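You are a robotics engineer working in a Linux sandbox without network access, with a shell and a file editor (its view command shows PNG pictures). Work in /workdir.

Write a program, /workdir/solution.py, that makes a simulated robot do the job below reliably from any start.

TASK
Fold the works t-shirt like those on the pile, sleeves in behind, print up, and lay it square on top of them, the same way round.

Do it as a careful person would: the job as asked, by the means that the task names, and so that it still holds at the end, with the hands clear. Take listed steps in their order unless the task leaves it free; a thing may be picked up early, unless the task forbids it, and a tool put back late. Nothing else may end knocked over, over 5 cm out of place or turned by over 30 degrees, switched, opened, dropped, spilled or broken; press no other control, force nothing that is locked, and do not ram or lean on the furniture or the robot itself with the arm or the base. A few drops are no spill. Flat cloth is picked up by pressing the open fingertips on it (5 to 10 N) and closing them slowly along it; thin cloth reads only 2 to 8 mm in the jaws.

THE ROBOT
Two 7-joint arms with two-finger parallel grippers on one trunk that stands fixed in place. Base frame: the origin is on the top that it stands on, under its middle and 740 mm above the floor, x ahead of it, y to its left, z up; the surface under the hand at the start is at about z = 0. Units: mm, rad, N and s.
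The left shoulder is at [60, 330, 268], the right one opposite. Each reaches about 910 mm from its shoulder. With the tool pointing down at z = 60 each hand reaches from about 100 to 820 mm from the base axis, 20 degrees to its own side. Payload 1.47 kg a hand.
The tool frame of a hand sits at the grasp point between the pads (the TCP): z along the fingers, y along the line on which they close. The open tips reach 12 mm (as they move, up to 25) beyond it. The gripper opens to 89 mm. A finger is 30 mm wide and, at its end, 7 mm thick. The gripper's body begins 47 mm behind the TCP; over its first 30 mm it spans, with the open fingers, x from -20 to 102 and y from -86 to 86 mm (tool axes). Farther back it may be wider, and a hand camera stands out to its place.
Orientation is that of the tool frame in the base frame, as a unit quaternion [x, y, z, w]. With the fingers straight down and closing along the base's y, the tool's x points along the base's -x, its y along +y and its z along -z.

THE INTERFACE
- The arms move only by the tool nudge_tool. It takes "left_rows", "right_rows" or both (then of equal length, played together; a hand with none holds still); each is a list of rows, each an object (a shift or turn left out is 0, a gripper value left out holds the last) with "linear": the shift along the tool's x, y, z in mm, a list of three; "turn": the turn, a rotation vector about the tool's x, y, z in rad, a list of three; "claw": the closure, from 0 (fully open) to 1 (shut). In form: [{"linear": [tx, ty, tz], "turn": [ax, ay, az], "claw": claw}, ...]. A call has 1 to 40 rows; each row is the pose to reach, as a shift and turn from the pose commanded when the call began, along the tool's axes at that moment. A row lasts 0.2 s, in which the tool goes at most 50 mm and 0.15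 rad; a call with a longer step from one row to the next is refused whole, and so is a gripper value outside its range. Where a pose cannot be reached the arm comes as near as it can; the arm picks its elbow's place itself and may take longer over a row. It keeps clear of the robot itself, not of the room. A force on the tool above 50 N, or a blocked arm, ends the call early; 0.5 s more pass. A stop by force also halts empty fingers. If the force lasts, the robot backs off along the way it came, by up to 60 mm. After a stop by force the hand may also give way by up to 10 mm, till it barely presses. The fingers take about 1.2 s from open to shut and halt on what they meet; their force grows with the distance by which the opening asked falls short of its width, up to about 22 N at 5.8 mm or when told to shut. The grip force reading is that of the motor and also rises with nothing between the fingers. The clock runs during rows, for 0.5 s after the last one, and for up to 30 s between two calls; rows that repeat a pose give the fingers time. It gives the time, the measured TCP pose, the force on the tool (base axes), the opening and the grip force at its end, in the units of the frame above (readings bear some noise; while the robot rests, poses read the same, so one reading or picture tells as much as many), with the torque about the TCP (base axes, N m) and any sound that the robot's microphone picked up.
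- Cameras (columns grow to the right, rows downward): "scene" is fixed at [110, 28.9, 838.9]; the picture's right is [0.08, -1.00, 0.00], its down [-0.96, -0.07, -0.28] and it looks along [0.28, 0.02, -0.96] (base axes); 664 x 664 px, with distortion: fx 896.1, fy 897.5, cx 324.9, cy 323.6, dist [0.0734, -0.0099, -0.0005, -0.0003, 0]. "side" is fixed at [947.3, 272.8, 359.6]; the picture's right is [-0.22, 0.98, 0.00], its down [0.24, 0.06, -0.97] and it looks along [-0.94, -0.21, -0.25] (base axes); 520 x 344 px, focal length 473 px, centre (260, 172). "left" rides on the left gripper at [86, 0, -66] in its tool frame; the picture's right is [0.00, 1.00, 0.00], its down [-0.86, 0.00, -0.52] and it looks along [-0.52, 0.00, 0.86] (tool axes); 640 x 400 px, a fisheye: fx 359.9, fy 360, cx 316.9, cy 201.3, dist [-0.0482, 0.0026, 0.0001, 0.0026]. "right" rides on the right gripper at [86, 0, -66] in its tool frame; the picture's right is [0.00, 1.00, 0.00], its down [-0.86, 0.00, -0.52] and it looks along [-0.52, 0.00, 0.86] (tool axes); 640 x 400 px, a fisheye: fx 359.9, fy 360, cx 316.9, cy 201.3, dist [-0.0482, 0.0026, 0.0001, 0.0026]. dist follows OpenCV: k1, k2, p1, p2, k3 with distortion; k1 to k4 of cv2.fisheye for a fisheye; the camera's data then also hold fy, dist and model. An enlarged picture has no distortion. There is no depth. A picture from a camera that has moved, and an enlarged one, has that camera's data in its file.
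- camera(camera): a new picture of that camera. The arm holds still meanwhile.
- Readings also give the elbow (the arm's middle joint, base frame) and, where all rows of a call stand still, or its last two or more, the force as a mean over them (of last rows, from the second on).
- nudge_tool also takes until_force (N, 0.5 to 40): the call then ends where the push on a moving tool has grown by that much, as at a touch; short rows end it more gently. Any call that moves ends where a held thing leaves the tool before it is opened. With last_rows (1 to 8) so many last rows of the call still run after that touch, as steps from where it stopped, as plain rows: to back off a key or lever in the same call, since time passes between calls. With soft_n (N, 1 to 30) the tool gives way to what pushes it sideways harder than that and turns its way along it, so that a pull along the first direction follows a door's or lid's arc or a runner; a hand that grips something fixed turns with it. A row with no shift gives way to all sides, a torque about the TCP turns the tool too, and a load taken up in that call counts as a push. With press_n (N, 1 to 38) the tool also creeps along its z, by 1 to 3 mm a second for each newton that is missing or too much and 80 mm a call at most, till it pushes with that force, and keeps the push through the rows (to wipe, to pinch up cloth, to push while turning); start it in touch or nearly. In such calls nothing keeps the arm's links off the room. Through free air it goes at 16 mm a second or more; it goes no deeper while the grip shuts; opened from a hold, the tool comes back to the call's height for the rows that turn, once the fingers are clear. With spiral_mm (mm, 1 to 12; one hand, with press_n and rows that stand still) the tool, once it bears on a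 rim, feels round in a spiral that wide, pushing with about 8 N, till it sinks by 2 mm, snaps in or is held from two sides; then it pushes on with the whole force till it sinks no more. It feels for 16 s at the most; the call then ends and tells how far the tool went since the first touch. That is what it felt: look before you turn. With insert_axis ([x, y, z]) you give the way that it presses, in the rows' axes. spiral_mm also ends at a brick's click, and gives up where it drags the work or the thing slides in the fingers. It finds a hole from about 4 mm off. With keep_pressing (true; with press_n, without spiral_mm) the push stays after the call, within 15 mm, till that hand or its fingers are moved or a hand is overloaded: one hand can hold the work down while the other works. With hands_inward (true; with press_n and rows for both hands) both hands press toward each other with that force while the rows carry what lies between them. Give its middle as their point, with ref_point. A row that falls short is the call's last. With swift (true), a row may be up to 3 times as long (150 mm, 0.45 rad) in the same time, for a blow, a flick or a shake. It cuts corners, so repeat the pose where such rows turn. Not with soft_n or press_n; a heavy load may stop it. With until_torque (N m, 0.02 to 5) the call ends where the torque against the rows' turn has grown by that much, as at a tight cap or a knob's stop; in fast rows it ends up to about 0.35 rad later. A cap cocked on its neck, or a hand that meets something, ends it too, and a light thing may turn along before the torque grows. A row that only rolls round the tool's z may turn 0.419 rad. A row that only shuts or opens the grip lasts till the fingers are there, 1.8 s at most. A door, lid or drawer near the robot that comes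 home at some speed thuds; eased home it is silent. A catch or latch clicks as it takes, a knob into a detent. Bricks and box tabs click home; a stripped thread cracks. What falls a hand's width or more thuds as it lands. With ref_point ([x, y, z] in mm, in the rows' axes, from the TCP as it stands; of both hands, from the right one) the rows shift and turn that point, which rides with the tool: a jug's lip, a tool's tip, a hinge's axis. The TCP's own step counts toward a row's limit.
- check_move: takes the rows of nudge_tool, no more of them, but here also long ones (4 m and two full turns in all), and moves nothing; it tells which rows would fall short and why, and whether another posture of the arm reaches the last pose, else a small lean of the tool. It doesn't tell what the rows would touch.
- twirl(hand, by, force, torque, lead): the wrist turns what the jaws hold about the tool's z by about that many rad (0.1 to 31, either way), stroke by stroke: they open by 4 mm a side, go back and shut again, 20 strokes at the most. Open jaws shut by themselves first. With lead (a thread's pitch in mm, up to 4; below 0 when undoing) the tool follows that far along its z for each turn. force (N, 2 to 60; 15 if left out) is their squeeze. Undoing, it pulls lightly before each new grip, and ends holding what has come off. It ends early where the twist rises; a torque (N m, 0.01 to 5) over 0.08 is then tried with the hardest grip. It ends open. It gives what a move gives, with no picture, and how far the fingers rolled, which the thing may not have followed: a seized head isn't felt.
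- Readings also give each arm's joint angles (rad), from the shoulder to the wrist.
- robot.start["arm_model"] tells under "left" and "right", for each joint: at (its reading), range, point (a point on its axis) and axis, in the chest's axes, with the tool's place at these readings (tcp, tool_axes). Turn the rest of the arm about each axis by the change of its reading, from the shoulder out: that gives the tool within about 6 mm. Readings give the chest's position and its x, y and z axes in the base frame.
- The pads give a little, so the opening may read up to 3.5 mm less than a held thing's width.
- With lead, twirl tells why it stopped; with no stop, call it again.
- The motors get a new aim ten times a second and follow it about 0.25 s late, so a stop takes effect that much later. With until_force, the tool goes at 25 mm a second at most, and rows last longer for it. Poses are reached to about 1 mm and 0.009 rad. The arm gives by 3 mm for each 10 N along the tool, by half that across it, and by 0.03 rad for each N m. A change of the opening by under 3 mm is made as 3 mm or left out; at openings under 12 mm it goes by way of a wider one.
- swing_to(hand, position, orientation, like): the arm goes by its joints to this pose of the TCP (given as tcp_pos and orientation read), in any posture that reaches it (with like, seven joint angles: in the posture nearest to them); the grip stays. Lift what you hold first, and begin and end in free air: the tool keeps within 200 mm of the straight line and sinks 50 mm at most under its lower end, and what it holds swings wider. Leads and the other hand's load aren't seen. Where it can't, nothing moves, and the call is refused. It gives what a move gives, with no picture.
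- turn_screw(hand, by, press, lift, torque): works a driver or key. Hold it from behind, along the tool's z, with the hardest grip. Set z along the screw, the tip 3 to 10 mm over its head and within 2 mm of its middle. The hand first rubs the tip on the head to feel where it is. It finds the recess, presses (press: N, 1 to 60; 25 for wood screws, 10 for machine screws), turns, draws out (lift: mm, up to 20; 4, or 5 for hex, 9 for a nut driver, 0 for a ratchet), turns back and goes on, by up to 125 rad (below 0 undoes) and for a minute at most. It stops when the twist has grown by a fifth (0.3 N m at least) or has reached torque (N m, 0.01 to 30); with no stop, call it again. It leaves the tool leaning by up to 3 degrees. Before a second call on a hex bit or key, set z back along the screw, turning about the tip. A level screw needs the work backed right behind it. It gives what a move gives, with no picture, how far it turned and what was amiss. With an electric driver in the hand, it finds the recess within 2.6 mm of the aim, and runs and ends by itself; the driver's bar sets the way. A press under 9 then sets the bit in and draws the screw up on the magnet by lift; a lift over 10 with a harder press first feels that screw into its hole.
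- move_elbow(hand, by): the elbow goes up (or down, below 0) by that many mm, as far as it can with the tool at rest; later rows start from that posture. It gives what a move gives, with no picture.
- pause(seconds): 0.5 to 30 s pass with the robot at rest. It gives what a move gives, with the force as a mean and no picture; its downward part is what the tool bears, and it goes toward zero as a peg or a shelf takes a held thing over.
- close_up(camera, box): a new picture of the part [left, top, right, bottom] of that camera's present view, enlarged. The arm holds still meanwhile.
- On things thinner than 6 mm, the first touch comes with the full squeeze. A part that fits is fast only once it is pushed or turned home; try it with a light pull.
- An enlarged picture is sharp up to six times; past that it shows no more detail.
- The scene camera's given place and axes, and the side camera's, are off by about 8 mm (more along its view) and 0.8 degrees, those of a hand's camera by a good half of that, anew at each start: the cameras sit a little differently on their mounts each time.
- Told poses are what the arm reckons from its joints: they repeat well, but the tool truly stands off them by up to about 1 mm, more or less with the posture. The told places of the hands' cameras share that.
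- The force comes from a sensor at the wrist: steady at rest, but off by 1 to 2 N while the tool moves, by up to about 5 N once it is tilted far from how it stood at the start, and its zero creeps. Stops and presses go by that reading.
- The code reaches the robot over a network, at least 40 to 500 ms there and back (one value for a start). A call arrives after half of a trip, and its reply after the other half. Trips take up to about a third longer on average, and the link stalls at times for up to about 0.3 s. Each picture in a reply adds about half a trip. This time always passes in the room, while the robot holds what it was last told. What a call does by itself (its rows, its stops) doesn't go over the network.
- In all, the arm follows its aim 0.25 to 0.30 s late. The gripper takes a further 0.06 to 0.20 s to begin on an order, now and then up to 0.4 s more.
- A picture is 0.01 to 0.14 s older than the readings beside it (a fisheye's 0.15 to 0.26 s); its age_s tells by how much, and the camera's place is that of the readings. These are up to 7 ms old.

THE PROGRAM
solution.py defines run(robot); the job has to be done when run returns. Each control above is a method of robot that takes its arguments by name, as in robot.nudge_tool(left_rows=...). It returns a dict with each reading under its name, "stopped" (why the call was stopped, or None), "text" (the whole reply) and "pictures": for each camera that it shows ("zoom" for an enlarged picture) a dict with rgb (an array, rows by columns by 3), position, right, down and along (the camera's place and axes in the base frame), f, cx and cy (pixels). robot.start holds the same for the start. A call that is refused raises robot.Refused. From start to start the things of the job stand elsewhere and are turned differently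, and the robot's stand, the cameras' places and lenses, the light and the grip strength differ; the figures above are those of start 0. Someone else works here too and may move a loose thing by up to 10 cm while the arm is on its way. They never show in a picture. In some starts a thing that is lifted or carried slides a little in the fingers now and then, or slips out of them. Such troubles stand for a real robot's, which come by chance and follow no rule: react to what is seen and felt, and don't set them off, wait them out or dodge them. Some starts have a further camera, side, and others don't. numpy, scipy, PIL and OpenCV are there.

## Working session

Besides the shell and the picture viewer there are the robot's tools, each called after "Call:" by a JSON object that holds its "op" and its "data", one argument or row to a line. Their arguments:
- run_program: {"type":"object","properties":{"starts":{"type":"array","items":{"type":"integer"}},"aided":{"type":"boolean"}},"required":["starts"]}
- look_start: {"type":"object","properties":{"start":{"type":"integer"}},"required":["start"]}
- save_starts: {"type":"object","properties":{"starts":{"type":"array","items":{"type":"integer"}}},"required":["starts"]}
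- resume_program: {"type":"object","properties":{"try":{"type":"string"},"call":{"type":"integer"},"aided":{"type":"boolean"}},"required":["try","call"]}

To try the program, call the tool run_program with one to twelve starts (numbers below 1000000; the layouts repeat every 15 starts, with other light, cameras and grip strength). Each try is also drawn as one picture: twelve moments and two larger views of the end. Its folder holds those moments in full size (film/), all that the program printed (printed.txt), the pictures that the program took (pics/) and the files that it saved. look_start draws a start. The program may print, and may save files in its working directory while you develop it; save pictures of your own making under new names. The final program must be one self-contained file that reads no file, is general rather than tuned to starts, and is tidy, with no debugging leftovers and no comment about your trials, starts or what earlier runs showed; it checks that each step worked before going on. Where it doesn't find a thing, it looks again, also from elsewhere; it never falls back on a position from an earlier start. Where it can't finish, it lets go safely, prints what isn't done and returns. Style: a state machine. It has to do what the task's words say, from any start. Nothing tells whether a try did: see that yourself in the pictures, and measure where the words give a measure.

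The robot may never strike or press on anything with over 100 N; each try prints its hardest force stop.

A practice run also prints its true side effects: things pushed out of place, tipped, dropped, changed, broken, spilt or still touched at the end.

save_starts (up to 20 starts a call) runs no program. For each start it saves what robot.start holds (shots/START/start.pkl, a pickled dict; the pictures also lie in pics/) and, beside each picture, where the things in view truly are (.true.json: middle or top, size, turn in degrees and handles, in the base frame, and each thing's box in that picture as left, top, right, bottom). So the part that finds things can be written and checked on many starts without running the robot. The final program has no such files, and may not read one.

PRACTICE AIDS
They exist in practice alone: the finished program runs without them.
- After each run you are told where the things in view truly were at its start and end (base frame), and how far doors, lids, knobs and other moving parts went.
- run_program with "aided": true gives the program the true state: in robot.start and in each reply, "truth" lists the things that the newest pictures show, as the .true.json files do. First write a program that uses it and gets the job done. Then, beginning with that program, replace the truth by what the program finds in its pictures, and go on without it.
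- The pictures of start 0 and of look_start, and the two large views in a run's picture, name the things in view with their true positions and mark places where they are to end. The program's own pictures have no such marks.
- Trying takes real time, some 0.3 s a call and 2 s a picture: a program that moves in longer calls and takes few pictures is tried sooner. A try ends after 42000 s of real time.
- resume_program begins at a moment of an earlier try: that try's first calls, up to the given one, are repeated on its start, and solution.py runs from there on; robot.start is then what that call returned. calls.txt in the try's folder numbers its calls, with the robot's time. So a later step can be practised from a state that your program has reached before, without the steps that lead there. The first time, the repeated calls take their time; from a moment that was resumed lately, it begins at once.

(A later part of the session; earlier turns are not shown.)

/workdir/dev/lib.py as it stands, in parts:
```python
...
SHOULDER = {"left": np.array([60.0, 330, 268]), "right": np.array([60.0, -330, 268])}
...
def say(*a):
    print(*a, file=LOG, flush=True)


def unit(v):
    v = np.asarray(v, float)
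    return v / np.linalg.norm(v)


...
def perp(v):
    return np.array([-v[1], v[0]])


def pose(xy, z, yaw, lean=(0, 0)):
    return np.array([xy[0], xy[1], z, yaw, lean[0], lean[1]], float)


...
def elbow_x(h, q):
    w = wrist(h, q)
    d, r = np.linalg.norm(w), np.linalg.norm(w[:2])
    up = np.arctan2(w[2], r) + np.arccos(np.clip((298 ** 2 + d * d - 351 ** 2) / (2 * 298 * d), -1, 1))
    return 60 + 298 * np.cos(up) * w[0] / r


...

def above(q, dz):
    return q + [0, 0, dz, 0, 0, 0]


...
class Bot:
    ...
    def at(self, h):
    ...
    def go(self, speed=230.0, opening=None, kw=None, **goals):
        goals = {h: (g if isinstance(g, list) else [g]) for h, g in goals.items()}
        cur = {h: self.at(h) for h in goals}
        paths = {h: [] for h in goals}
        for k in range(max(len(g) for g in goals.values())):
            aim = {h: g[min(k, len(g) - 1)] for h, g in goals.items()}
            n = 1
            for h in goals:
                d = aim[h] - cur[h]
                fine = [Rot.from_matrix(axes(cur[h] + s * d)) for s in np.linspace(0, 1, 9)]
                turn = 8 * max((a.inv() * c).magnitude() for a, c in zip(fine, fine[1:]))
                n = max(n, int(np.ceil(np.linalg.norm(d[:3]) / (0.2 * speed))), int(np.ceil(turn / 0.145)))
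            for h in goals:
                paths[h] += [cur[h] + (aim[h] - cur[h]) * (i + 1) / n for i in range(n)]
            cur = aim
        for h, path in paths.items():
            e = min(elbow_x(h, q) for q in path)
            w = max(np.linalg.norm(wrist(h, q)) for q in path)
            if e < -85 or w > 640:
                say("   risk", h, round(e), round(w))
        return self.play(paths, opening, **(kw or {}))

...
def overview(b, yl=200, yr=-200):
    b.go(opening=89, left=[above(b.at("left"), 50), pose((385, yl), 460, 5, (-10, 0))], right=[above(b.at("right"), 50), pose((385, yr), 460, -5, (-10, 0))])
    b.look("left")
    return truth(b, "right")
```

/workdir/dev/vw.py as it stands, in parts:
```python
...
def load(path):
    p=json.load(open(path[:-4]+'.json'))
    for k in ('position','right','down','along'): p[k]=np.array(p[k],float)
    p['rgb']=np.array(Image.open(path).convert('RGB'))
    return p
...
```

```bash
cd /workdir/dev; cat steps.py e5.py; cat mk.sh; cat fake.py; cat vw.py
```

```text
def pts(t):
    return [np.array(c[:2], float) for c in t["own_corners"]] + [np.array(t["neck"][:2], float)]


def s2(b, t, par=0.45, du=125, span=500, yn=200):
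    hn, hp, sp, sn, neck = pts(t)
    rot = ang(hp - hn) - 95
    Rz = Rot.from_euler("z", rot, degrees=True).as_matrix()[:2, :2]
    pc = sp + Rz @ (np.array([140, -66]) * par + [-8, -24])
    ph = hp + Rz @ np.array([-22, -22])
    ql, qr = pinch_pose("left", pc, 180 + rot - 25), pinch_pose("right", ph, rot)
    pinch(b, left=ql, right=qr, via={"left": [pose((380, pc[1]), 200, 100)], "right": [pose((450, ph[1] - 200), 200, rot)]})
    b.look("left"); b.look("right")
    yl = yn - 160; yr = yl - span
    xl, xr = 175, 230
    L = [above(ql, 90), pose((450, yl + 40), 430, 100, (10, 0)), pose((660, yl), 540 + du - 40, 90, (60, 0))]
    R = [above(qr, 80) + [0, -20, 0, 0, 0, 0], pose((560, yr + 130), 370, -70, (10, 0)), pose((660, yr + 10), 540, -90, (55, 0))]
    b.go(left=L, right=R)
    d = du + xr - xl
    L = [pose((670, yl), 320 + du, 90, (25, 0)), pose((430, yl), 190 + d, 90, (0, 0)), pose((xl + 20, yl), 55 + du + 20, 96, (-15, 0))]
    R = [pose((670, yr), 320, -90, (25, 0)), pose((430, yr), 230, -90, (-10, 0)), pose((xr + 25, yr), 142, -84, (-25, 0))]
    L[1] = pose((430 - 20, yl), 230 + du + 30, 90, (0, 0))
    L[2] = pose((xl + 45, yl), 142 + du + 20, 96, (-20, 0))
    b.go(speed=200, left=L, right=R)
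    truth(b)
    L = [pose((xl + 20, yl), 190, 96, (-20, 0)), pose((xl + 95, yl + 5), 135, 96, (-25, 0)), pose((xl + 150, yl + 10), 42, 96, (-30, 0))]
    R = [pose((xr + 10, yr), 112, -84, (-25, 0)), pose((xr + 45, yr + 3), 85, -84, (-30, 0)), pose((xr + 68, yr + 6), 42, -84, (-30, 0))]
    b.go(speed=160, left=L, right=R)
    b.look("scene")
    release(b)
    return overview(b)


def s3(b, t, half=138):
    hb, ha, sa, sb, neck = pts(t)
    ax = way(ang(hb - neck) - 20.6)
    lat = perp(ax)
    at = lambda u, v: neck + u * lat + (v - 15) * ax
    us = min(292, (612 - at(0, 185)[0]) / lat[0])
    uh = 226
    ps, ph = at(us, 185), hb - 22 * lat - 22 * ax
    ql, qr = pinch_pose("left", ps, 90 + ang(lat)), pinch_pose("right", ph, -90 + ang(lat))
    say("   s3", ang(lat), us)
    pinch(b, left=ql, right=qr)
    b.look("left"); b.look("right")
    paths = {}
    for h, q, r in (("left", ql, us - half), ("right", qr, uh - half)):
        f = q[:2] - r * lat
        paths[h] = [pose(f + (r - 6) * np.cos(a) * lat, max(42, 20 + 0.8 * r * np.sin(a)), q[3], 30 * a / np.pi * lat) for a in np.radians([25, 60, 100, 140, 180])]
    b.go(speed=160, **paths)
    b.look("scene")
    release(b)
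    return overview(b)


def s4(b, t, F=200, v=50, u=122):
    hb, ha, sa, sb, neck = pts(t)
    ax = unit((hb + ha) / 2 - neck)
    lat = perp(ax)
    at = lambda u, v: neck + u * lat + (v - 15) * ax
    ql, qr = pinch_pose("left", at(u, v), 180 + ang(lat), 2), pinch_pose("right", at(-u, v), ang(lat), 2)
    pinch(b, left=ql, right=qr, via={"left": [pose((480, 250), 250, 130)], "right": [pose((300, -100), 250, 0)]})
    b.look("left"); b.look("right")
    top = 372 - v
    fold = at(0, 15) + ax * (F - neck[1]) / ax[1]
    def pair(s, z, lean=0):
        c = fold + s * ax
        return pose(c + (u + 2) * lat, z, ql[3], -lean * ax), pose(c - (u + 2) * lat, z, qr[3], -lean * ax)
    s0 = (at(0, v) - fold) @ ax
    P = [pair(s0, 130), pair(15, top + 25)]
    b.go(speed=200, left=[p[0] for p in P], right=[p[1] for p in P])
    t = truth(b); b.look("side")
    hem = (pts(t)[0] + pts(t)[1]) / 2
    end = (hem - fold) @ ax + 85 - v
    say("   s4 end", end, top)
    P = [pair(end * 0.5, top * 0.8, 5), pair(end * 0.85, top * 0.4, 10), pair(end, 52, 15)]
    b.go(speed=180, left=[p[0] for p in P], right=[p[1] for p in P])
    b.look("scene")
    release(b)
    return overview(b)

VARIANT = {(325, -90): "hang1", (327, 36): "hang2", (342, -59): "drag", (333, 86): "corner", (329, 128): "hang1",
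           (309, -99): "press", (326, 44): "hang2", (348, 75): "press", (308, -146): "hang1", (319, 43): "drag"}


def packet(t):
    hb, ha, sa, sb, neck = pts(t)
    c = np.array([p[:2] for p in t["corners"]], float)
    ax = unit(c.mean(0) - neck)
    return neck + 171 * ax, ax


def run(robot):
    b = Bot(robot)
    t = [t for t in robot.start["truth"] if "own_corners" in t][0]
    kind = VARIANT[(int(t["centre"][0]), int(t["centre"][1]))]
    print(kind)
    try:
        t = s2(b, t)
        t = s3(b, t)
        t = s4(b, t)
        c, ax = packet(t)
        lat = perp(ax)
        b.go(left=pose((420, 520), 380, 30, (-10, 0)))
        b.look("left")
        pile = max([p for p in b.last["truth"] if "size" in p], key=lambda p: p["centre"][2], default=None)
        pc, pa = (np.array(pile["centre"][:2]), way(pile["yaw"] - 90)) if pile else (np.array([400.0, 665]), way(-8))
        say("pile", pile, "packet", c, ang(ax))
        park = pose((420, -350), 250, -30)
        if kind in ("hang1", "drag"):
            q = pinch_pose("left", c + 160 * ax, 90 + ang(ax), 4)
            b.go(right=park)
            pinch(b, left=q, opening=55)
            b.look("left")
            if kind == "hang1":
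                b.go(speed=150, left=pose(c + 60 * ax, 250, q[3]))
                b.look("side"); b.look("scene")
                b.go(speed=150, left=[pose(c, 440, q[3]), pose((400, 250), 460, 130, (10, 0))])
                b.look("side"); b.look("scene"); b.look("right")
                y = 90 + ang(pa)
                b.go(speed=150, left=[pose(pc - 170 * pa, 460, y, (-15, 0)), pose(pc - 150 * pa, 400, y, (-15, 0)), pose(pc + 20 * pa, 250, y, (-15, 0)), pose(pc + 160 * pa, 80, y, (-10, 0))])
            else:
                goal = np.array([max(c[0], 300), pc[1] + 150])
                b.go(speed=150, left=[pose(c + 200 * ax, 130, q[3]), pose((goal + q[:2]) / 2, 150, q[3])])
                b.look("side"); b.look("scene")
                b.go(speed=150, left=[pose(goal, 150, q[3]), pose(goal + [130, 0], 140, q[3] - 45), pose(pc + 160 * pa, 80, 90 + ang(pa))])
            b.look("side")
            release(b, ["left"])
        elif kind == "corner":
            d = unit(186 * ax + 143 * lat)
            q = pinch_pose("left", c + 205 * d, 90 + ang(d), 4)
            b.go(right=park)
            pinch(b, left=q, opening=55)
            b.go(speed=150, left=[pose(c + 100 * d, 250, q[3], (-10, 0)), pose((380, 200), 500, q[3] - 30)])
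            b.look("side"); b.look("scene"); b.look("right")
            d = unit(186 * pa + 143 * perp(pa)); y = 90 + ang(d)
            b.go(speed=150, left=[pose(pc - 190 * d, 490, y, (-20, 0)), pose(pc, 300, y, (-15, 0)), pose(pc + 205 * d, 80, y)])
            release(b, ["left"])
        else:
            goal = pc - 330 * perp(pa)
            goal[1] = min(goal[1], 200)
            if kind == "hang2":
                ql, qr = pinch_pose("left", c + 160 * ax + 118 * lat, 270 + ang(ax), 4), pinch_pose("right", c + 160 * ax - 118 * lat, -270 + ang(ax), 4)
                ql = pinch_pose("left", c + 160 * ax + 118 * lat, ang(ax) - 90, 4)
                qr = pinch_pose("right", c + 160 * ax - 118 * lat, ang(ax) - 270, 4)
                pinch(b, left=ql, right=qr, opening=55, via={"left": [pose((300, 220), 200, 0)], "right": [pose((480, -100), 250, -150)]})
                def pair(p, a, z, ln=0):
                    return pose(p + 118 * perp(way(a)), z, ql[3] + (a - ang(ax)) * 0.25, (ln, 0)), pose(p - 118 * perp(way(a)), z, qr[3] + a - ang(ax), (ln, 0))
                P = [pair(c + 80 * ax, ang(ax), 250), pair(c + [40, 0], ang(ax), 400)]
                b.go(speed=150, left=[p[0] for p in P], right=[p[1] for p in P])
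                b.look("side"); b.look("scene")
                P = [pair(c + 40 * ax, ang(ax), 290), pair(c + 160 * ax, ang(ax), 50)]
                b.go(speed=150, left=[p[0] for p in P], right=[p[1] for p in P])
                release(b)
                overview(b)
                return
            def pair(p, a, z):
                d = way(a + 32) * 165
                return pose(p + d, z, 150 + (a - ang(ax)) * 1.0), pose(p - d, z, -30 + a - ang(ax))
            ql, qr = pair(c, ang(ax), 40)
            b.go(opening=70, left=[above(ql, 120), ql], right=[above(qr, 120), qr])
            b.note(robot.nudge_tool(left_rows=[{}] * 3, right_rows=[{}] * 3, press_n=5)); b.log("pressed")
            P = [pair(c + s * (goal - c), ang(ax) + s * (ang(pa) - ang(ax)), 0) for s in np.linspace(0.2, 1, 5)]
            b.go(speed=120, left=[above(p[0], b.pos("left")[2]) for p in P], right=[above(p[1], b.pos("right")[2]) for p in P])
            b.go(left=above(b.at("left"), 80), right=above(b.at("right"), 80))
            c, ax = packet(overview(b))
            q = pinch_pose("left", c + 118 * perp(ax), 180 + ang(ax), 4)
            pinch(b, left=q, opening=55)
            end = pc + 118 * perp(pa)
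            b.go(speed=150, left=pose(q[:2] + [0, 20], 170, q[3]))
            b.look("side"); b.look("scene")
            b.go(speed=150, left=[pose(end - [0, 90], 170, 180 + ang(pa)), pose(end, 80, 180 + ang(pa))])
            b.look("side")
            release(b, ["left"])
        b.go(opening=89, left=pose(pc + [-20, 0], 400, 20, (-10, 0)))
        truth(b, "left")
    except Stopped as e:
        print("stopped", b.n, e)
        b.look("scene"); b.look("side")
#!/bin/bash
cat /workdir/dev/lib.py "$@" > /workdir/solution.py
"""Kinematic stand-in for syntax checks: python3 fake.py START"""
import sys, pickle, json, glob, numpy as np, runpy
from scipy.spatial.transform import Rotation as Rot
class Fake:
    class Refused(Exception): pass
    def __init__(s, n):
        s.start = pickle.load(open(f'/workdir/shots/{n}/start.pkl','rb'))
        th={}
        for f in glob.glob(f'/workdir/shots/{n}/pics/*.true.json'):
            for t in json.load(open(f))['things']: th[tuple(t['centre'])]=t
        s.start['truth']=list(th.values()); s.cur=dict(s.start)
    def nudge_tool(s, left_rows=None, right_rows=None, **kw):
        json.dumps([left_rows,right_rows,kw])
        if left_rows and right_rows: assert len(left_rows)==len(right_rows)
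        for h,rows in (('left',left_rows),('right',right_rows)):
            if not rows: continue
            assert len(rows)<=40
            p0=np.array(s.cur[h+'_tcp_pos']); R0=Rot.from_quat(s.cur[h+'_orientation'])
            pp,pr=np.zeros(3),Rot.identity(); k=3 if kw.get('swift') else 1
            for r in rows:
                l=np.array(r.get('linear',[0,0,0]),float); t=Rot.from_rotvec(r.get('turn',[0,0,0]))
                w=(pr.inv()*t).as_rotvec()
                assert np.linalg.norm(l-pp)<=50*k and (np.linalg.norm(w)<=.15*k or np.linalg.norm(w[:2])<1e-3 and np.linalg.norm(l-pp)<.1 and abs(w[2])<.419),(h,l-pp,w)
                pp,pr=l,t
                if 'claw' in r: assert 0<=r['claw']<=1; s.cur[h+'_grip_width']=max(4.5,89*(1-r['claw']))
            s.cur[h+'_tcp_pos']=(p0+R0.apply(pp)).tolist(); s.cur[h+'_orientation']=(R0*pr).as_quat().tolist()
        s.cur['time_s']+=.7+.2*len(left_rows or right_rows)
        return dict(s.cur)
    def camera(s,camera):
        if camera=='right' and s.cur['right_tcp_pos'][2]>440 and STAGES:
            s.cur['truth']=[dict(STAGES.pop(0),top_z=9)]+[t for t in s.cur['truth'] if 'size' in t]
        return dict(s.cur)
    def pause(s,seconds): return dict(s.cur)
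    def check_move(s,**k): return dict(s.cur,text='every row is in reach')
if __name__=='__main__':
    for n in sys.argv[1:]:
        STAGES=[dict(own_corners=[[620,-440],[330,-470],[380,60],[650,100]],neck=[303,185],corners=[]),dict(own_corners=[[400,-465],[340,-470],[380,60],[250,100]],neck=[303,185],corners=[]),dict(own_corners=[[350,-80],[300,-85],[380,60],[250,100]],neck=[340,-160],corners=[[160,185],[440,215],[200,-170],[480,-140]]),dict(own_corners=[[350,-80],[300,-85],[380,60],[250,100]],neck=[180,100],corners=[[170,240],[170,-40],[530,240],[530,-40]])]
        print('=====',n); runpy.run_path('/workdir/solution.py')['run'](Fake(int(n))); print(*[l[:150] for l in open('log.txt') if 'risk' in l or 's3' in l], open('log.txt').readlines()[-2][:30])
import sys, json, glob, os
from lib import *
from PIL import Image
def load(path):
    p=json.load(open(path[:-4]+'.json'))
    for k in ('position','right','down','along'): p[k]=np.array(p[k],float)
    p['rgb']=np.array(Image.open(path).convert('RGB'))
    return p
def grid(im,xr,yr,res,step=100):
    im=im.copy()
    for x in range(int(np.ceil(xr[0]/step))*step,int(xr[1])+1,step):
        r=int((xr[1]-x)/res); 
        cv2.putText(im,str(x),(2,r+4),0,0.4,(255,0,0),1)
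        for y in range(int(np.ceil(yr[0]/step))*step,int(yr[1])+1,step):
            c=int((yr[1]-y)/res); cv2.drawMarker(im,(c,r),(255,0,0),cv2.MARKER_CROSS,5,1)
    for y in range(int(np.ceil(yr[0]/step))*step,int(yr[1])+1,step):
        c=int((yr[1]-y)/res); cv2.putText(im,str(y),(c-14,12),0,0.4,(255,0,0),1)
    return im
def omap(path,z=3,xr=(-50,750),yr=(-700,950),res=1.5):
    return grid(ortho(load(path),z,xr,yr,res),xr,yr,res)
def save(im,name='/workdir/pics/v.png'): Image.fromarray(im).save(name)
def tile(ims,cols):
    h=max(i.shape[0] for i in ims); w=max(i.shape[1] for i in ims)
    rows=(len(ims)+cols-1)//cols
    M=np.zeros((h*rows,w*cols,3),np.uint8)
    for k,i in enumerate(ims): M[(k//cols)*h:(k//cols)*h+i.shape[0],(k%cols)*w:(k%cols)*w+i.shape[1]]=i
    return M
def pics(run,start,cam='*'):
    return sorted(f for f in glob.glob(f'/workdir/runs/{run:03d}_start{start}/pics/*_{cam}.png'))
def label(im,t):
    im=np.ascontiguousarray(im); cv2.putText(im,str(t),(30,im.shape[0]-8),0,0.6,(255,255,0),2); return im
def fit(im,h):
    return cv2.resize(im,(int(im.shape[1]*h/im.shape[0]),h),interpolation=cv2.INTER_AREA)
def both(fl,fr,z=3,xr=(50,720),yr=(-620,480),res=2.0):
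    a,c=ortho(load(fl),z,xr,yr,res),ortho(load(fr),z,xr,yr,res)
    ys=np.arange(yr[1],yr[0],-res)[None,:]
    mid=(load(fl)['position'][1]+load(fr)['position'][1])/2
    da,dc=a.max(2)<45,c.max(2)<45
    use=np.where(da&~dc,False,np.where(dc&~da,True,ys>mid))
    return grid(np.where(use[...,None],a,c),xr,yr,res)
```

```bash
cd /workdir; ls shots/0 shots/0/pics start0/pics runs/006_start9 runs/006_start9/pics; cat shots/0/pics/*left*.true.json | head -c 2500; cd dev; ./mk.sh steps.py e5.py; python3 fake.py 9 1 10 4 0 12 11 8 3 2
```

```text
runs/006_start9:
calls.txt
film
film.png
pics
printed.txt
solution.py

runs/006_start9/pics:
000_left.json
000_left.png
000_right.json
000_right.png
000_scene.json
000_scene.png
000_side.json
000_side.png
006_left.json
006_left.png
007_right.json
007_right.png
010_side.json
010_side.png
012_side.json
012_side.png
013_scene.json
013_scene.png
016_scene.json
016_scene.png
020_left.json
020_left.png
021_right.json
021_right.png

shots/0:
pics
start.pkl

shots/0/pics:
000_left.json
000_left.png
000_left.true.json
000_right.json
000_right.png
000_right.true.json
000_scene.json
000_scene.png
000_scene.true.json
000_side.json
000_side.png
000_side.true.json

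start0/pics:
000_left.json
000_left.png
000_right.json
000_right.png
000_scene.json
000_scene.png
000_side.json
000_side.png
{"time_s": 0.0, "things": [{"name": "blue works t-shirt", "centre": [329.0, 128.0, 12.0], "corners": [[169.0, -106.0, 15.0], [611.0, -99.0, 10.0], [572.0, 330.0, 2.0], [193.0, 444.0, 7.0]], "top_z": 56.0, "own_corners": [[611.0, -99.0, 10.0], [572.0, 330.0, 2.0], [193.0, 444.0, 7.0], [191.0, -84.0, 40.0]], "lies_open": 0.56, "neck": [181.0, 147.0, 2.0], "box": [-24, -79, 475, 269]}]}===== 9
hang1
   s3 6.294123509960824 292
    risk right -91 547
    risk left 42 915
    risk right -195 515
    risk left 58 941
 #57 move t=92.5/0 | [380, 665,
===== 1
hang2
   s3 6.294123509960824 292
    risk right -91 547
    risk left 42 915
    risk right -195 515
    risk left 58 941
    risk left -87 504
 #50 move t=88.7/0 | [385, 200,
===== 10
drag
   s3 6.294123509960824 292
    risk right -91 547
    risk left 42 915
    risk right -195 515
    risk left 58 941
    risk left -94 259
 #53 move t=88.0/0 | [380, 665,
===== 4
corner
   s3 6.294123509960824 292
    risk right -91 547
    risk left 42 915
    risk right -195 515
    risk left 58 941
    risk left -143 502
 #52 move t=93.0/0 | [315, 588,
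===== 0
hang1
   risk right 136 641
    risk right 200 644
    s3 6.294123509960824 292
    risk right -91 547
    risk left 42 915
    risk right -195 515
    risk left 58 941
 #57 move t=93.5/0 | [380, 665,
===== 12
press
   s3 6.294123509960824 292
    risk right -91 547
    risk left 42 915
    risk right -195 515
    risk left 58 941
    risk left -112 493
 #58 move t=102.0/0 | [380, 665
===== 11
hang2
   s3 6.294123509960824 292
    risk right -91 547
    risk left 42 915
    risk right -195 515
    risk left 58 941
    risk left -87 504
 #50 move t=88.7/0 | [385, 200,
===== 8
press
   risk left -145 396
    risk left -139 606
    s3 6.294123509960824 292
    risk right -91 547
    risk left 42 915
    risk right -195 515
    risk left 58 941
    risk left -112 493
 #58 move t=102.4/0 | [341, 620
===== 3
hang1
   s3 6.294123509960824 292
    risk right -91 547
    risk left 42 915
    risk right -195 515
    risk left 58 941
    risk left -105 480
 #57 move t=91.3/0 | [346, 401,
===== 2
drag
   s3 6.294123509960824 292
    risk right -91 547
    risk left 42 915
    risk right -195 515
    risk left 58 941
    risk left -93 247
 #53 move t=87.8/0 | [291, 610,
```

View /workdir/start0/pics/000_scene.png

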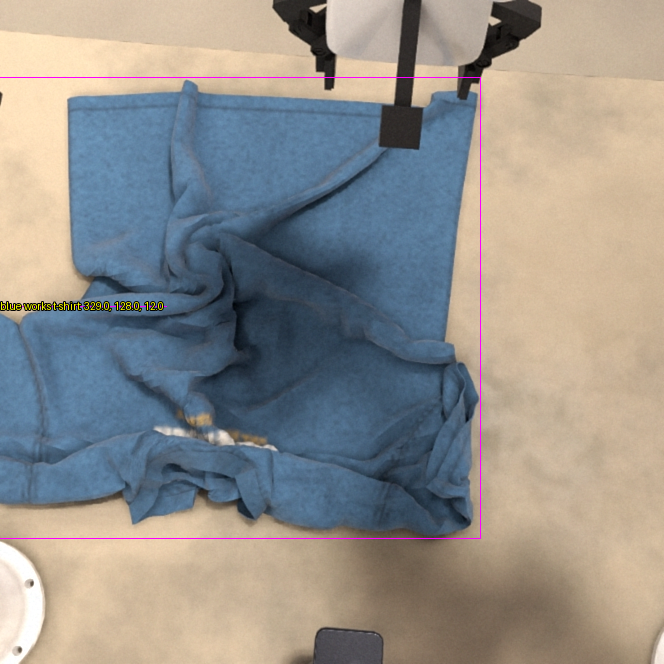

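View /workdir/runs/006_start9/film.png

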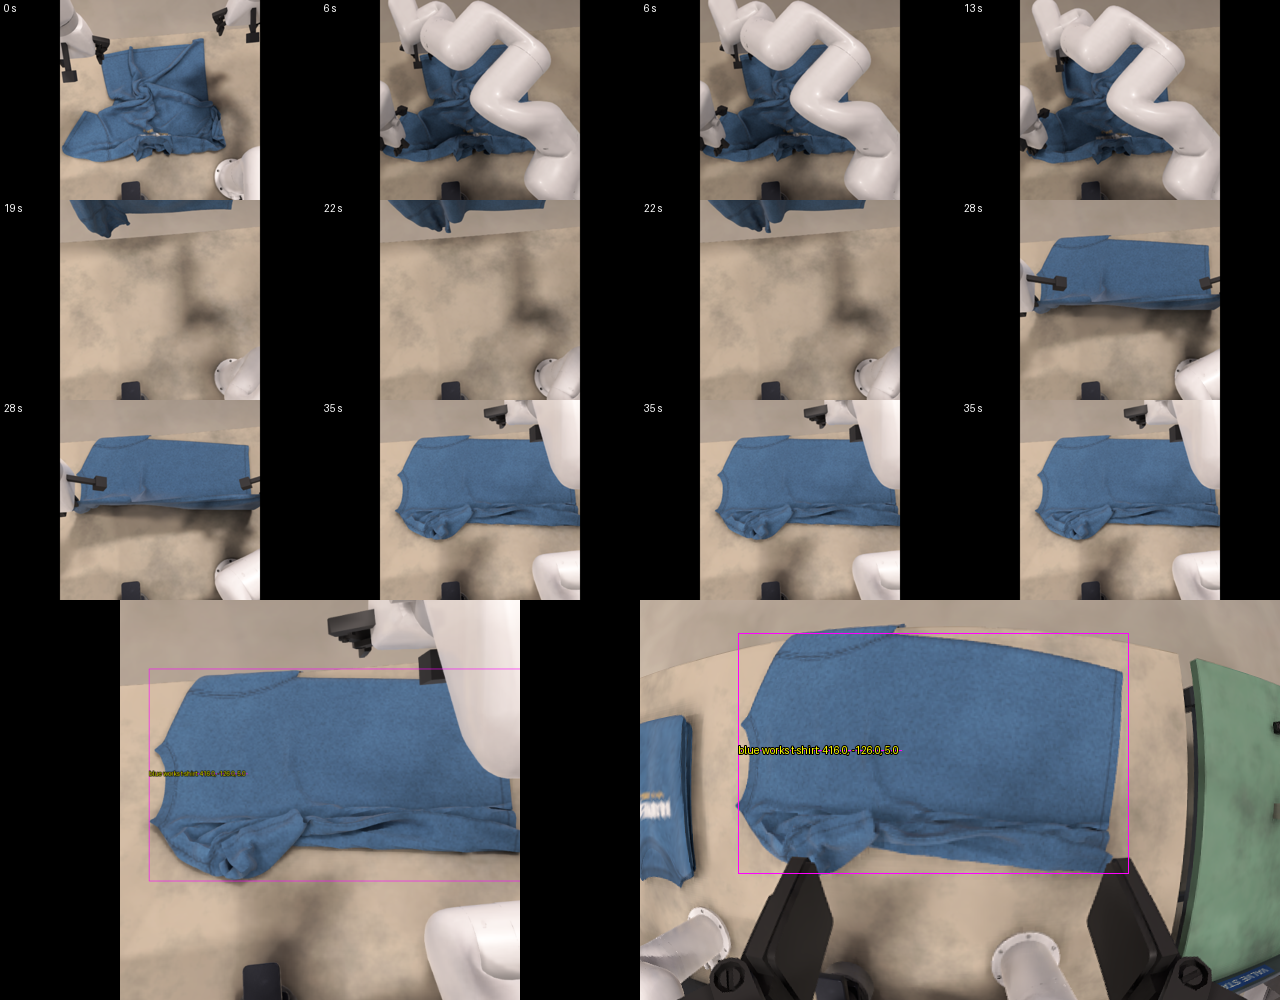

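```bash
cd /workdir/dev; python3 - <<'E'
s=open('lib.py').read()
s=s.replace('''def above(q, dz):''','''def eased(h, q):
    q = q.copy()
    out = unit(q[:2] - SHOULDER[h][:2])
    while elbow_x(h, q) < -70 and q[4:] @ out > -40:
        q[4:] -= 2 * out
    return q


def above(q, dz):''')
s=s.replace("aim = {h: g[min(k, len(g) - 1)] for h, g in goals.items()}","aim = {h: g[min(k, len(g) - 1)] for h, g in goals.items()}\n            aim = {h: eased(h, q) if q[2] > 90 else q for h, q in aim.items()}")
s=s.replace('say("   risk", h, round(e), round(w))','say("   risk", self.n, h, round(e), round(w), path[-1].round())')
open('lib.py','w').write(s)
s=open('steps.py').read()
s=s.replace("    say(\"   s4 end\", end, top)","    say(\"   s4 end\", end, top)\n    end = np.clip(end, 280, 360)")
open('steps.py','w').write(s)
E
./mk.sh steps.py e5.py; python3 fake.py 9 1 10 4 0 12 11 8 3 2 | grep -v s3; python3 -c "
import pickle
for n in range(15):
    s=pickle.load(open(f'/workdir/shots/{n}/start.pkl','rb')); print(n,s['left_tcp_pos'],s['left_elbow'],s['right_tcp_pos'],s['right_elbow'],'side' in s['pictures'])"
```

```text
===== 9
hang1
    risk 22 right -91 547 [ 385. -200.  460.   -5.  -10.    0.]
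    risk 36 right -119 547 [ 385. -200.  460.   -5.  -10.    0.]
 #57 move t=91.3/0 | [380, 665,
===== 1
hang2
    risk 22 right -91 547 [ 385. -200.  460.   -5.  -10.    0.]
    risk 36 right -119 547 [ 385. -200.  460.   -5.  -10.    0.]
 #50 move t=87.5/0 | [385, 200,
===== 10
drag
    risk 22 right -91 547 [ 385. -200.  460.   -5.  -10.    0.]
    risk 36 right -119 547 [ 385. -200.  460.   -5.  -10.    0.]
    risk 46 left -94 259 [313. 492. 150. 186.   0.   0.]
 #53 move t=86.8/0 | [380, 665,
===== 4
corner
    risk 22 right -91 547 [ 385. -200.  460.   -5.  -10.    0.]
    risk 36 right -119 547 [ 385. -200.  460.   -5.  -10.    0.]
    risk 42 left -143 502 [179. 158.  63. 224.   0.   0.]
 #52 move t=91.8/0 | [315, 588,
===== 0
hang1
   risk 0 right 136 641 [550. 308.  63.   0.  45.   0.]
    risk 1 right 200 644 [550. 308.  35.   0.  45.   0.]
    risk 22 right -91 547 [ 385. -200.  460.   -5.  -10.    0.]
    risk 36 right -119 547 [ 385. -200.  460.   -5.  -10.    0.]
 #57 move t=92.3/0 | [380, 665,
===== 12
press
    risk 22 right -91 547 [ 385. -200.  460.   -5.  -10.    0.]
    risk 36 right -119 547 [ 385. -200.  460.   -5.  -10.    0.]
    risk 41 left -112 493 [219. 140.  40. 150.   0.   0.]
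 #58 move t=100.8/0 | [380, 665
===== 11
hang2
    risk 22 right -91 547 [ 385. -200.  460.   -5.  -10.    0.]
    risk 36 right -119 547 [ 385. -200.  460.   -5.  -10.    0.]
 #50 move t=87.5/0 | [385, 200,
===== 8
press
    risk 22 right -91 547 [ 385. -200.  460.   -5.  -10.    0.]
    risk 36 right -119 547 [ 385. -200.  460.   -5.  -10.    0.]
    risk 41 left -112 493 [219. 140.  40. 150.   0.   0.]
 #58 move t=101.2/0 | [341, 620
===== 3
hang1
    risk 22 right -91 547 [ 385. -200.  460.   -5.  -10.    0.]
    risk 36 right -119 547 [ 385. -200.  460.   -5.  -10.    0.]
 #57 move t=90.1/0 | [346, 401,
===== 2
drag
    risk 22 right -91 547 [ 385. -200.  460.   -5.  -10.    0.]
    risk 36 right -119 547 [ 385. -200.  460.   -5.  -10.    0.]
    risk 46 left -93 247 [313. 465. 150. 186.   0.   0.]
 #53 move t=86.6/0 | [291, 610,
0 [344.4, 309.5, 333.8] [-25.0, 502.1, 496.0] [462.5, 0.1, 279.6] [137.0, -275.0, 550.1] True
1 [446.8, 293.2, 264.2] [40.2, 413.0, 553.1] [461.7, -30.6, 317.3] [122.0, -289.0, 556.0] True
2 [403.8, 316.9, 290.2] [46.9, 541.9, 476.9] [388.5, -50.1, 292.6] [62.1, -324.1, 565.9] True
3 [526.8, 62.3, 275.9] [169.9, 295.9, 543.0] [356.6, -294.2, 352.3] [-11.0, -489.2, 509.0] True
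4 [359.5, 291.6, 346.2] [9.0, 510.7, 497.9] [448.0, -115.0, 285.5] [78.0, -325.0, 564.8] True
5 [503.8, 433.3, 242.6] [218.1, 127.2, 418.0] [389.1, -37.3, 297.3] [68.0, -318.0, 564.9] True
6 [366.8, 282.3, 348.7] [17.0, 506.0, 504.0] [547.6, -30.3, 264.5] [202.9, -282.0, 525.1] True
7 [462.8, 20.4, 314.9] [128.1, 286.1, 555.0] [397.3, -295.6, 284.9] [20.8, -495.0, 512.1] True
8 [447.3, 290.1, 275.8] [41.0, 416.8, 552.0] [384.8, -72.1, 342.4] [52.8, -338.8, 565.0] True
9 [380.3, 91.8, 299.4] [48.0, 357.9, 564.0] [477.4, -357.1, 242.6] [73.1, -491.1, 518.2] True
10 [455.6, 79.1, 263.5] [98.0, 306.1, 561.9] [406.8, -220.9, 324.9] [67.1, -475.1, 527.9] True
11 [351.2, 302.1, 343.4] [-46.0, 440.9, 522.9] [448.9, -112.8, 275.9] [79.2, -320.9, 564.9] True
12 [386.2, 65.4, 297.6] [59.0, 338.9, 566.0] [386.2, -254.5, 343.8] [48.9, -500.9, 511.0] True
13 [507.6, 418.3, 293.9] [212.1, 135.1, 433.9] [387.5, -57.3, 286.6] [58.1, -328.0, 566.0] True
14 [393.9, 242.1, 341.8] [58.0, 492.9, 517.0] [385.1, -70.7, 284.4] [52.9, -335.9, 566.0] True
```

```bash
cd /workdir/dev; python3 - <<'E'
s=open('lib.py').read()
s=s.replace('''    b.go(opening=89, left=[above(b.at("left"), 50), pose((385, yl), 460, 5, (-10, 0))], right=[above(b.at("right"), 50), pose((385, yr), 460, -5, (-10, 0))])''',
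'''    l, r = b.at("left"), b.at("right")
    b.go(opening=89, left=[pose((max(l[0], 340), l[1]), l[2] + 60, l[3], l[4:]), pose((395, yl), 460, 5, (-10, 0))], right=[pose((max(r[0], 340), r[1]), r[2] + 60, r[3], r[4:]), pose((395, yr), 460, -5, (-10, 0))])''')
open('lib.py','w').write(s)
s=open('e5.py').read()
s=s.replace("d = unit(186 * ax + 143 * lat)","d = unit(186 * ax - 143 * lat)").replace("d = unit(186 * pa + 143 * perp(pa))","d = unit(186 * pa - 143 * perp(pa))").replace("pose((380, 200), 500, q[3] - 30)","pose((380, 200), 500, q[3] - 30, (-10, 0))")
open('e5.py','w').write(s)
E
./mk.sh steps.py e5.py; python3 fake.py 9 1 10 4 0 12 11 8 3 2 | grep -v s3
```

```text
===== 9
hang1
    risk 22 right -89 553 [ 395. -200.  460.   -5.  -10.    0.]
    risk 36 right -110 553 [ 395. -200.  460.   -5.  -10.    0.]
 #57 move t=91.3/0 | [380, 665,
===== 1
hang2
    risk 22 right -89 553 [ 395. -200.  460.   -5.  -10.    0.]
    risk 36 right -110 553 [ 395. -200.  460.   -5.  -10.    0.]
 #50 move t=87.9/0 | [395, 200,
===== 10
drag
    risk 22 right -89 553 [ 395. -200.  460.   -5.  -10.    0.]
    risk 36 right -110 553 [ 395. -200.  460.   -5.  -10.    0.]
    risk 46 left -94 259 [313. 492. 150. 186.   0.   0.]
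 #53 move t=86.8/0 | [380, 665,
===== 4
corner
    risk 22 right -89 553 [ 395. -200.  460.   -5.  -10.    0.]
    risk 36 right -110 553 [ 395. -200.  460.   -5.  -10.    0.]
 #52 move t=90.2/0 | [315, 588,
===== 0
hang1
   risk 0 right 136 641 [550. 308.  63.   0.  45.   0.]
    risk 1 right 200 644 [550. 308.  35.   0.  45.   0.]
    risk 22 right -89 553 [ 395. -200.  460.   -5.  -10.    0.]
    risk 36 right -110 553 [ 395. -200.  460.   -5.  -10.    0.]
 #57 move t=92.3/0 | [380, 665,
===== 12
press
    risk 22 right -89 553 [ 395. -200.  460.   -5.  -10.    0.]
    risk 36 right -110 553 [ 395. -200.  460.   -5.  -10.    0.]
    risk 41 left -112 493 [219. 140.  40. 150.   0.   0.]
 #58 move t=101.2/0 | [380, 665
===== 11
hang2
    risk 22 right -89 553 [ 395. -200.  460.   -5.  -10.    0.]
    risk 36 right -110 553 [ 395. -200.  460.   -5.  -10.    0.]
 #50 move t=87.9/0 | [395, 200,
===== 8
press
    risk 22 right -89 553 [ 395. -200.  460.   -5.  -10.    0.]
    risk 36 right -110 553 [ 395. -200.  460.   -5.  -10.    0.]
    risk 41 left -112 493 [219. 140.  40. 150.   0.   0.]
 #58 move t=102.0/0 | [341, 620
===== 3
hang1
    risk 22 right -89 553 [ 395. -200.  460.   -5.  -10.    0.]
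    risk 36 right -110 553 [ 395. -200.  460.   -5.  -10.    0.]
 #57 move t=90.1/0 | [346, 401,
===== 2
drag
    risk 22 right -89 553 [ 395. -200.  460.   -5.  -10.    0.]
    risk 36 right -110 553 [ 395. -200.  460.   -5.  -10.    0.]
    risk 46 left -93 247 [313. 465. 150. 186.   0.   0.]
 #53 move t=86.6/0 | [291, 610,
```

```bash
cd /workdir/dev; sed -i 's/if q\[2\] > 90 else q/if q[2] > 49 else q/' lib.py; ./mk.sh steps.py e5.py; python3 fake.py 9 12 | grep -v s3; python3 fake.py 9 >/dev/null; sed -n 28,42p log.txt | cut -c1-200
```

```text
===== 9
hang1
    risk 22 right -89 553 [ 395. -200.  460.   -5.  -10.    0.]
    risk 36 right -110 553 [ 395. -200.  460.   -5.  -10.    0.]
 #57 move t=91.3/0 | [380, 665,
===== 12
press
    risk 22 right -89 553 [ 395. -200.  460.   -5.  -10.    0.]
    risk 36 right -110 553 [ 395. -200.  460.   -5.  -10.    0.]
    risk 41 left -112 493 [219. 140.  40. 150.   0.   0.]
 #58 move t=101.2/0 | [380, 665
   risk 36 right -110 553 [ 395. -200.  460.   -5.  -10.    0.]
#37 move t=61.9/0 | [395, 200, 460, 5, -10, 0] F[0.0, 0.0, 0.0] w89.0 e[48, 358, 564] | [395, -200, 460, -5, -10, 0] F[0.0, 0.0, 0.0] w89.0 e[73, -491, 518]  
   truth {'own_corners': [[350, -80], [300, -85], [380, 60], [250, 100]], 'neck': [340, -160], 'top_z': 9, 'corners': [[160, 185], [440, 215], [200, -170], [480, -140]]}
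#40 move t=64.2/0 | [420, 520, 380, 30, -10, 0] F[0.0, 0.0, 0.0] w89.0 e[48, 358, 564] | [395, -200, 460, -5, -10, 0] F[0.0, 0.0, 0.0] w89.0 e[73, -491, 518]  
pile None packet [321.37180021   9.98232312] 96.25403274391647
#42 move t=66.1/0 | [420, 520, 380, 30, -10, 0] F[0.0, 0.0, 0.0] w89.0 e[48, 358, 564] | [420, -350, 250, -30, 0, 0] F[0.0, 0.0, 0.0] w89.0 e[73, -491, 518]  
#43 move t=71.0/0 | [304, 169, 63, 186, 0, 0] F[0.0, 0.0, 0.0] w54.99999999999999 e[48, 358, 564] | [420, -350, 250, -30, 0, 0] F[0.0, 0.0, 0.0] w89.0 e[73, -491, 518]  
#44 move t=72.1/0 | [304, 169, 35, 186, 0, 0] F[0.0, 0.0, 0.0] w54.99999999999999 e[48, 358, 564] | [420, -350, 250, -30, 0, 0] F[0.0, 0.0, 0.0] w89.0 e[73, -491, 518]  
#45 shut t=73.6/0 | [304, 169, 35, 186, 0, 0] F[0.0, 0.0, 0.0] w4.5 e[48, 358, 564] | [420, -350, 250, -30, 0, 0] F[0.0, 0.0, 0.0] w89.0 e[73, -491, 518]
#47 move t=75.9/0 | [315, 70, 250, 186, 0, 0] F[0.0, 0.0, 0.0] w4.5 e[48, 358, 564] | [420, -350, 250, -30, 0, 0] F[0.0, 0.0, 0.0] w89.0 e[73, -491, 518]  
#50 move t=79.8/0 | [400, 250, 460, 130, 10, 0] F[0.0, 0.0, 0.0] w4.5 e[48, 358, 564] | [420, -350, 250, -30, 0, 0] F[0.0, 0.0, 0.0] w89.0 e[73, -491, 518]  
#54 move t=87.5/0 | [558, 643, 80, 82, -10, 0] F[0.0, 0.0, 0.0] w4.5 e[48, 358, 564] | [420, -350, 250, -30, 0, 0] F[0.0, 0.0, 0.0] w89.0 e[73, -491, 518]  
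#56 move t=89.0/0 | [568, 643, 149, 82, -10, 0] F[0.0, 0.0, 0.0] w34.00000000000001 e[48, 358, 564] | [420, -350, 250, -30, 0, 0] F[0.0, 0.0, 0.0] w89.0 e[73, -491, 518]  
#57 move t=91.3/0 | [380, 665, 400, 20, -10, 0] F[0.0, 0.0, 0.0] w89.0 e[48, 358, 564] | [420, -350, 250, -30, 0, 0] F[0.0, 0.0, 0.0] w89.0 e[73, -491, 518]  
   truth {'own_corners': [[350, -80], [300, -85], [380, 60], [250, 100]], 'neck': [340, -160], 'top_z': 9, 'corners': [[160, 185], [440, 215], [200, -170], [480, -140]]}
```

Call:
{"op": "run_program", "data": {
  "starts": [9,1,10,4,0,12,11,8,3,2],
  "aided": true
}}

```text
start 9: the program ran to its end; ended at 76 s after 39 calls; force stops 0; side effects: none; picture: runs/007_start9/film.png
truly, at the start (base frame, mm): blue works t-shirt middle [325.0, -90.0, 12.0], its own corners (two of the hem, then the upper outer ends) [[606.0, -318.0, 10.0], [570.0, 110.0, 2.0], [192.0, 228.0, 7.0], [186.0, -301.0, 40.0]], the middle of its top edge [178.0, -70.0, 2.0], 56% lying open
truly, at the end (base frame, mm): blue works t-shirt middle [354.0, -40.0, 15.0], its own corners (two of the hem, then the upper outer ends) [[380.0, -175.0, 10.0], [325.0, -185.0, 6.0], [321.0, -147.0, 12.0], [471.0, -40.0, 14.0]], the middle of its top edge [362.0, -198.0, 9.0], 27% lying open
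hang1
stopped 37 ['left  row 3 (row 3: the arm is stretched; short by 18.0 mm and 0.0 rad)']None

start 1: the program ran to its end; ended at 51 s after 25 calls; force stops 0; side effects: none; picture: runs/007_start1/film.png
truly, at the start (base frame, mm): blue works t-shirt middle [327.0, 36.0, 12.0], its own corners (two of the hem, then the upper outer ends) [[621.0, -176.0, 10.0], [561.0, 250.0, 2.0], [176.0, 345.0, 7.0], [201.0, -183.0, 40.0]], the middle of its top edge [179.0, 47.0, 2.0], 56% lying open; folded works t-shirt middle [350.0, 607.0, 29.0], turned 75.0 degrees; folded works t-shirt middle [338.0, 612.0, 9.0], turned 72.0 degrees
truly, at the end (base frame, mm): blue works t-shirt middle [366.0, -129.0, 12.0], its own corners (two of the hem, then the upper outer ends) [[432.0, -436.0, 12.0], [317.0, -464.0, 5.0], [310.0, 60.0, 12.0], [521.0, -99.0, 37.0]], the middle of its top edge [376.0, 67.0, 13.0], 45% lying open
hang2
stopped 23 ['right row 5 (row 5: joint 1, 5 at its end (1 is at the shoulder); short by 11.0 mm and 0.052 rad)']None

start 10: the program ran to its end; ended at 106 s after 54 calls; force stops 0; side effects: none; picture: runs/007_start10/film.png
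truly, at the start (base frame, mm): blue works t-shirt middle [342.0, -59.0, 12.0], its own corners (two of the hem, then the upper outer ends) [[631.0, -277.0, 10.0], [581.0, 150.0, 2.0], [199.0, 254.0, 8.0], [211.0, -277.0, 41.0]], the middle of its top edge [196.0, -43.0, 2.0], 57% lying open
truly, at the end (base frame, mm): blue works t-shirt middle [339.0, -24.0, 15.0], its own corners (two of the hem, then the upper outer ends) [[403.0, -170.0, 12.0], [338.0, -194.0, 5.0], [323.0, -126.0, 19.0], [435.0, 3.0, 20.0]], the middle of its top edge [363.0, -168.0, 18.0], 26% lying open; folded works t-shirt middle [358.0, 479.0, 29.0], turned 79.0 degrees; folded works t-shirt middle [344.0, 488.0, 9.0], turned 76.0 degrees
drag

start 4: the program ran to its end; ended at 127 s after 53 calls; force stops 0; side effects: none; picture: runs/007_start4/film.png
truly, at the start (base frame, mm): blue works t-shirt middle [333.0, 86.0, 12.0], its own corners (two of the hem, then the upper outer ends) [[620.0, -135.0, 10.0], [573.0, 292.0, 2.0], [192.0, 400.0, 7.0], [199.0, -129.0, 40.0]], the middle of its top edge [185.0, 102.0, 2.0], 57% lying open; folded works t-shirt middle [335.0, 588.0, 29.0], turned 88.0 degrees
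truly, at the end (base frame, mm): blue works t-shirt middle [349.0, -49.0, 17.0], its own corners (two of the hem, then the upper outer ends) [[393.0, -217.0, 18.0], [309.0, -225.0, 7.0], [302.0, -115.0, 22.0], [495.0, -68.0, 15.0]], the middle of its top edge [378.0, -80.0, 24.0], 28% lying open; folded works t-shirt middle [335.0, 588.0, 29.0], turned 88.0 degrees; folded works t-shirt middle [318.0, 599.0, 9.0], turned 86.0 degrees
corner

start 0: the program ran to its end; ended at 79 s after 39 calls; force stops 0; side effects: none; picture: runs/007_start0/film.png
truly, at the start (base frame, mm): blue works t-shirt middle [329.0, 128.0, 12.0], its own corners (two of the hem, then the upper outer ends) [[611.0, -99.0, 10.0], [572.0, 330.0, 2.0], [193.0, 444.0, 7.0], [191.0, -84.0, 40.0]], the middle of its top edge [181.0, 147.0, 2.0], 56% lying open
truly, at the end (base frame, mm): blue works t-shirt middle [359.0, -51.0, 16.0], its own corners (two of the hem, then the upper outer ends) [[382.0, -200.0, 13.0], [289.0, -197.0, 7.0], [297.0, -144.0, 9.0], [502.0, -74.0, 8.0]], the middle of its top edge [365.0, -140.0, 23.0], 26% lying open
hang1
stopped 37 ['left  row 2 (row 2: the arm is stretched; short by 10.0 mm and 0.0 rad)']None

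start 12: the program ran to its end; ended at 78 s after 39 calls; force stops 0; side effects: none; picture: runs/007_start12/film.png
truly, at the start (base frame, mm): blue works t-shirt middle [309.0, -99.0, 12.0], its own corners (two of the hem, then the upper outer ends) [[618.0, -289.0, 10.0], [526.0, 132.0, 2.0], [136.0, 198.0, 7.0], [199.0, -327.0, 40.0]], the middle of its top edge [161.0, -99.0, 2.0], 57% lying open
truly, at the end (base frame, mm): blue works t-shirt middle [339.0, -50.0, 16.0], its own corners (two of the hem, then the upper outer ends) [[359.0, -203.0, 18.0], [298.0, -219.0, 5.0], [287.0, -149.0, 12.0], [484.0, -39.0, 15.0]], the middle of its top edge [364.0, -190.0, 17.0], 27% lying open
press
stopped 37 ['left  row 2 (row 2: the arm is stretched; short by 11.0 mm and 0.0 rad)']None

start 11: the program ran to its end; ended at 81 s after 39 calls; force stops 0; side effects: none; picture: runs/007_start11/film.png
truly, at the start (base frame, mm): blue works t-shirt middle [326.0, 44.0, 12.0], its own corners (two of the hem, then the upper outer ends) [[616.0, -172.0, 10.0], [562.0, 254.0, 2.0], [179.0, 355.0, 7.0], [196.0, -173.0, 41.0]], the middle of its top edge [178.0, 57.0, 2.0], 56% lying open; folded works t-shirt middle [363.0, 599.0, 29.0], turned 94.0 degrees
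truly, at the end (base frame, mm): blue works t-shirt middle [351.0, -44.0, 16.0], its own corners (two of the hem, then the upper outer ends) [[378.0, -183.0, 12.0], [298.0, -208.0, 11.0], [279.0, -124.0, 9.0], [499.0, -13.0, 15.0]], the middle of its top edge [365.0, -194.0, 13.0], 26% lying open
hang2
stopped 37 ['left  row 3 (row 3: the arm is stretched; short by 19.0 mm and 0.0 rad)']None

start 8: the program ran to its end; ended at 88 s after 39 calls; force stops 0; side effects: none; picture: runs/007_start8/film.png
truly, at the start (base frame, mm): blue works t-shirt middle [348.0, 75.0, 12.0], its own corners (two of the hem, then the upper outer ends) [[635.0, -146.0, 10.0], [588.0, 281.0, 2.0], [207.0, 389.0, 7.0], [215.0, -140.0, 40.0]], the middle of its top edge [200.0, 91.0, 2.0], 57% lying open; folded works t-shirt middle [361.0, 620.0, 29.0], turned 73.0 degrees; folded works t-shirt middle [350.0, 623.0, 9.0], turned 71.0 degrees
truly, at the end (base frame, mm): blue works t-shirt middle [346.0, -52.0, 15.0], its own corners (two of the hem, then the upper outer ends) [[369.0, -212.0, 9.0], [306.0, -232.0, 6.0], [272.0, -125.0, 13.0], [458.0, -67.0, 11.0]], the middle of its top edge [365.0, -189.0, 26.0], 27% lying open
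press
stopped 37 ['left  row 3 (row 3: the arm is stretched; short by 8.0 mm and 0.0 rad)']None

start 3: the program ran to its end; ended at 78 s after 39 calls; force stops 0; side effects: none; picture: runs/007_start3/film.png
truly, at the start (base frame, mm): blue works t-shirt middle [308.0, -146.0, 12.0], its own corners (two of the hem, then the upper outer ends) [[613.0, -341.0, 10.0], [528.0, 81.0, 2.0], [139.0, 154.0, 7.0], [194.0, -372.0, 40.0]], the middle of its top edge [159.0, -143.0, 2.0], 56% lying open; folded works t-shirt middle [366.0, 401.0, 29.0], turned 98.0 degrees
truly, at the end (base frame, mm): blue works t-shirt middle [357.0, -48.0, 15.0], its own corners (two of the hem, then the upper outer ends) [[402.0, -192.0, 18.0], [324.0, -217.0, 5.0], [262.0, -142.0, 11.0], [465.0, -31.0, 28.0]], the middle of its top edge [364.0, -200.0, 13.0], 27% lying open
hang1
stopped 37 ['left  row 3 (row 3: the arm is stretched; short by 18.0 mm and 0.0 rad)']None

start 2: the program ran to its end; ended at 50 s after 25 calls; force stops 0; side effects: none; picture: runs/007_start2/film.png
truly, at the start (base frame, mm): blue works t-shirt middle [319.0, 43.0, 12.0], its own corners (two of the hem, then the upper outer ends) [[592.0, -194.0, 10.0], [570.0, 236.0, 2.0], [196.0, 365.0, 7.0], [173.0, -164.0, 40.0]], the middle of its top edge [172.0, 68.0, 2.0], 56% lying open; folded works t-shirt middle [311.0, 610.0, 29.0], turned 99.0 degrees; folded works t-shirt middle [295.0, 606.0, 9.0], turned 96.0 degrees
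truly, at the end (base frame, mm): blue works t-shirt middle [366.0, -129.0, 10.0], its own corners (two of the hem, then the upper outer ends) [[430.0, -446.0, 18.0], [319.0, -468.0, 7.0], [331.0, 81.0, 6.0], [471.0, -3.0, 18.0]], the middle of its top edge [367.0, 133.0, 2.0], 50% lying open
drag
stopped 23 ['right row 5 (row 5: joint 1, 5 at its end (1 is at the shoulder); short by 33.0 mm and 0.14 rad)']None
```

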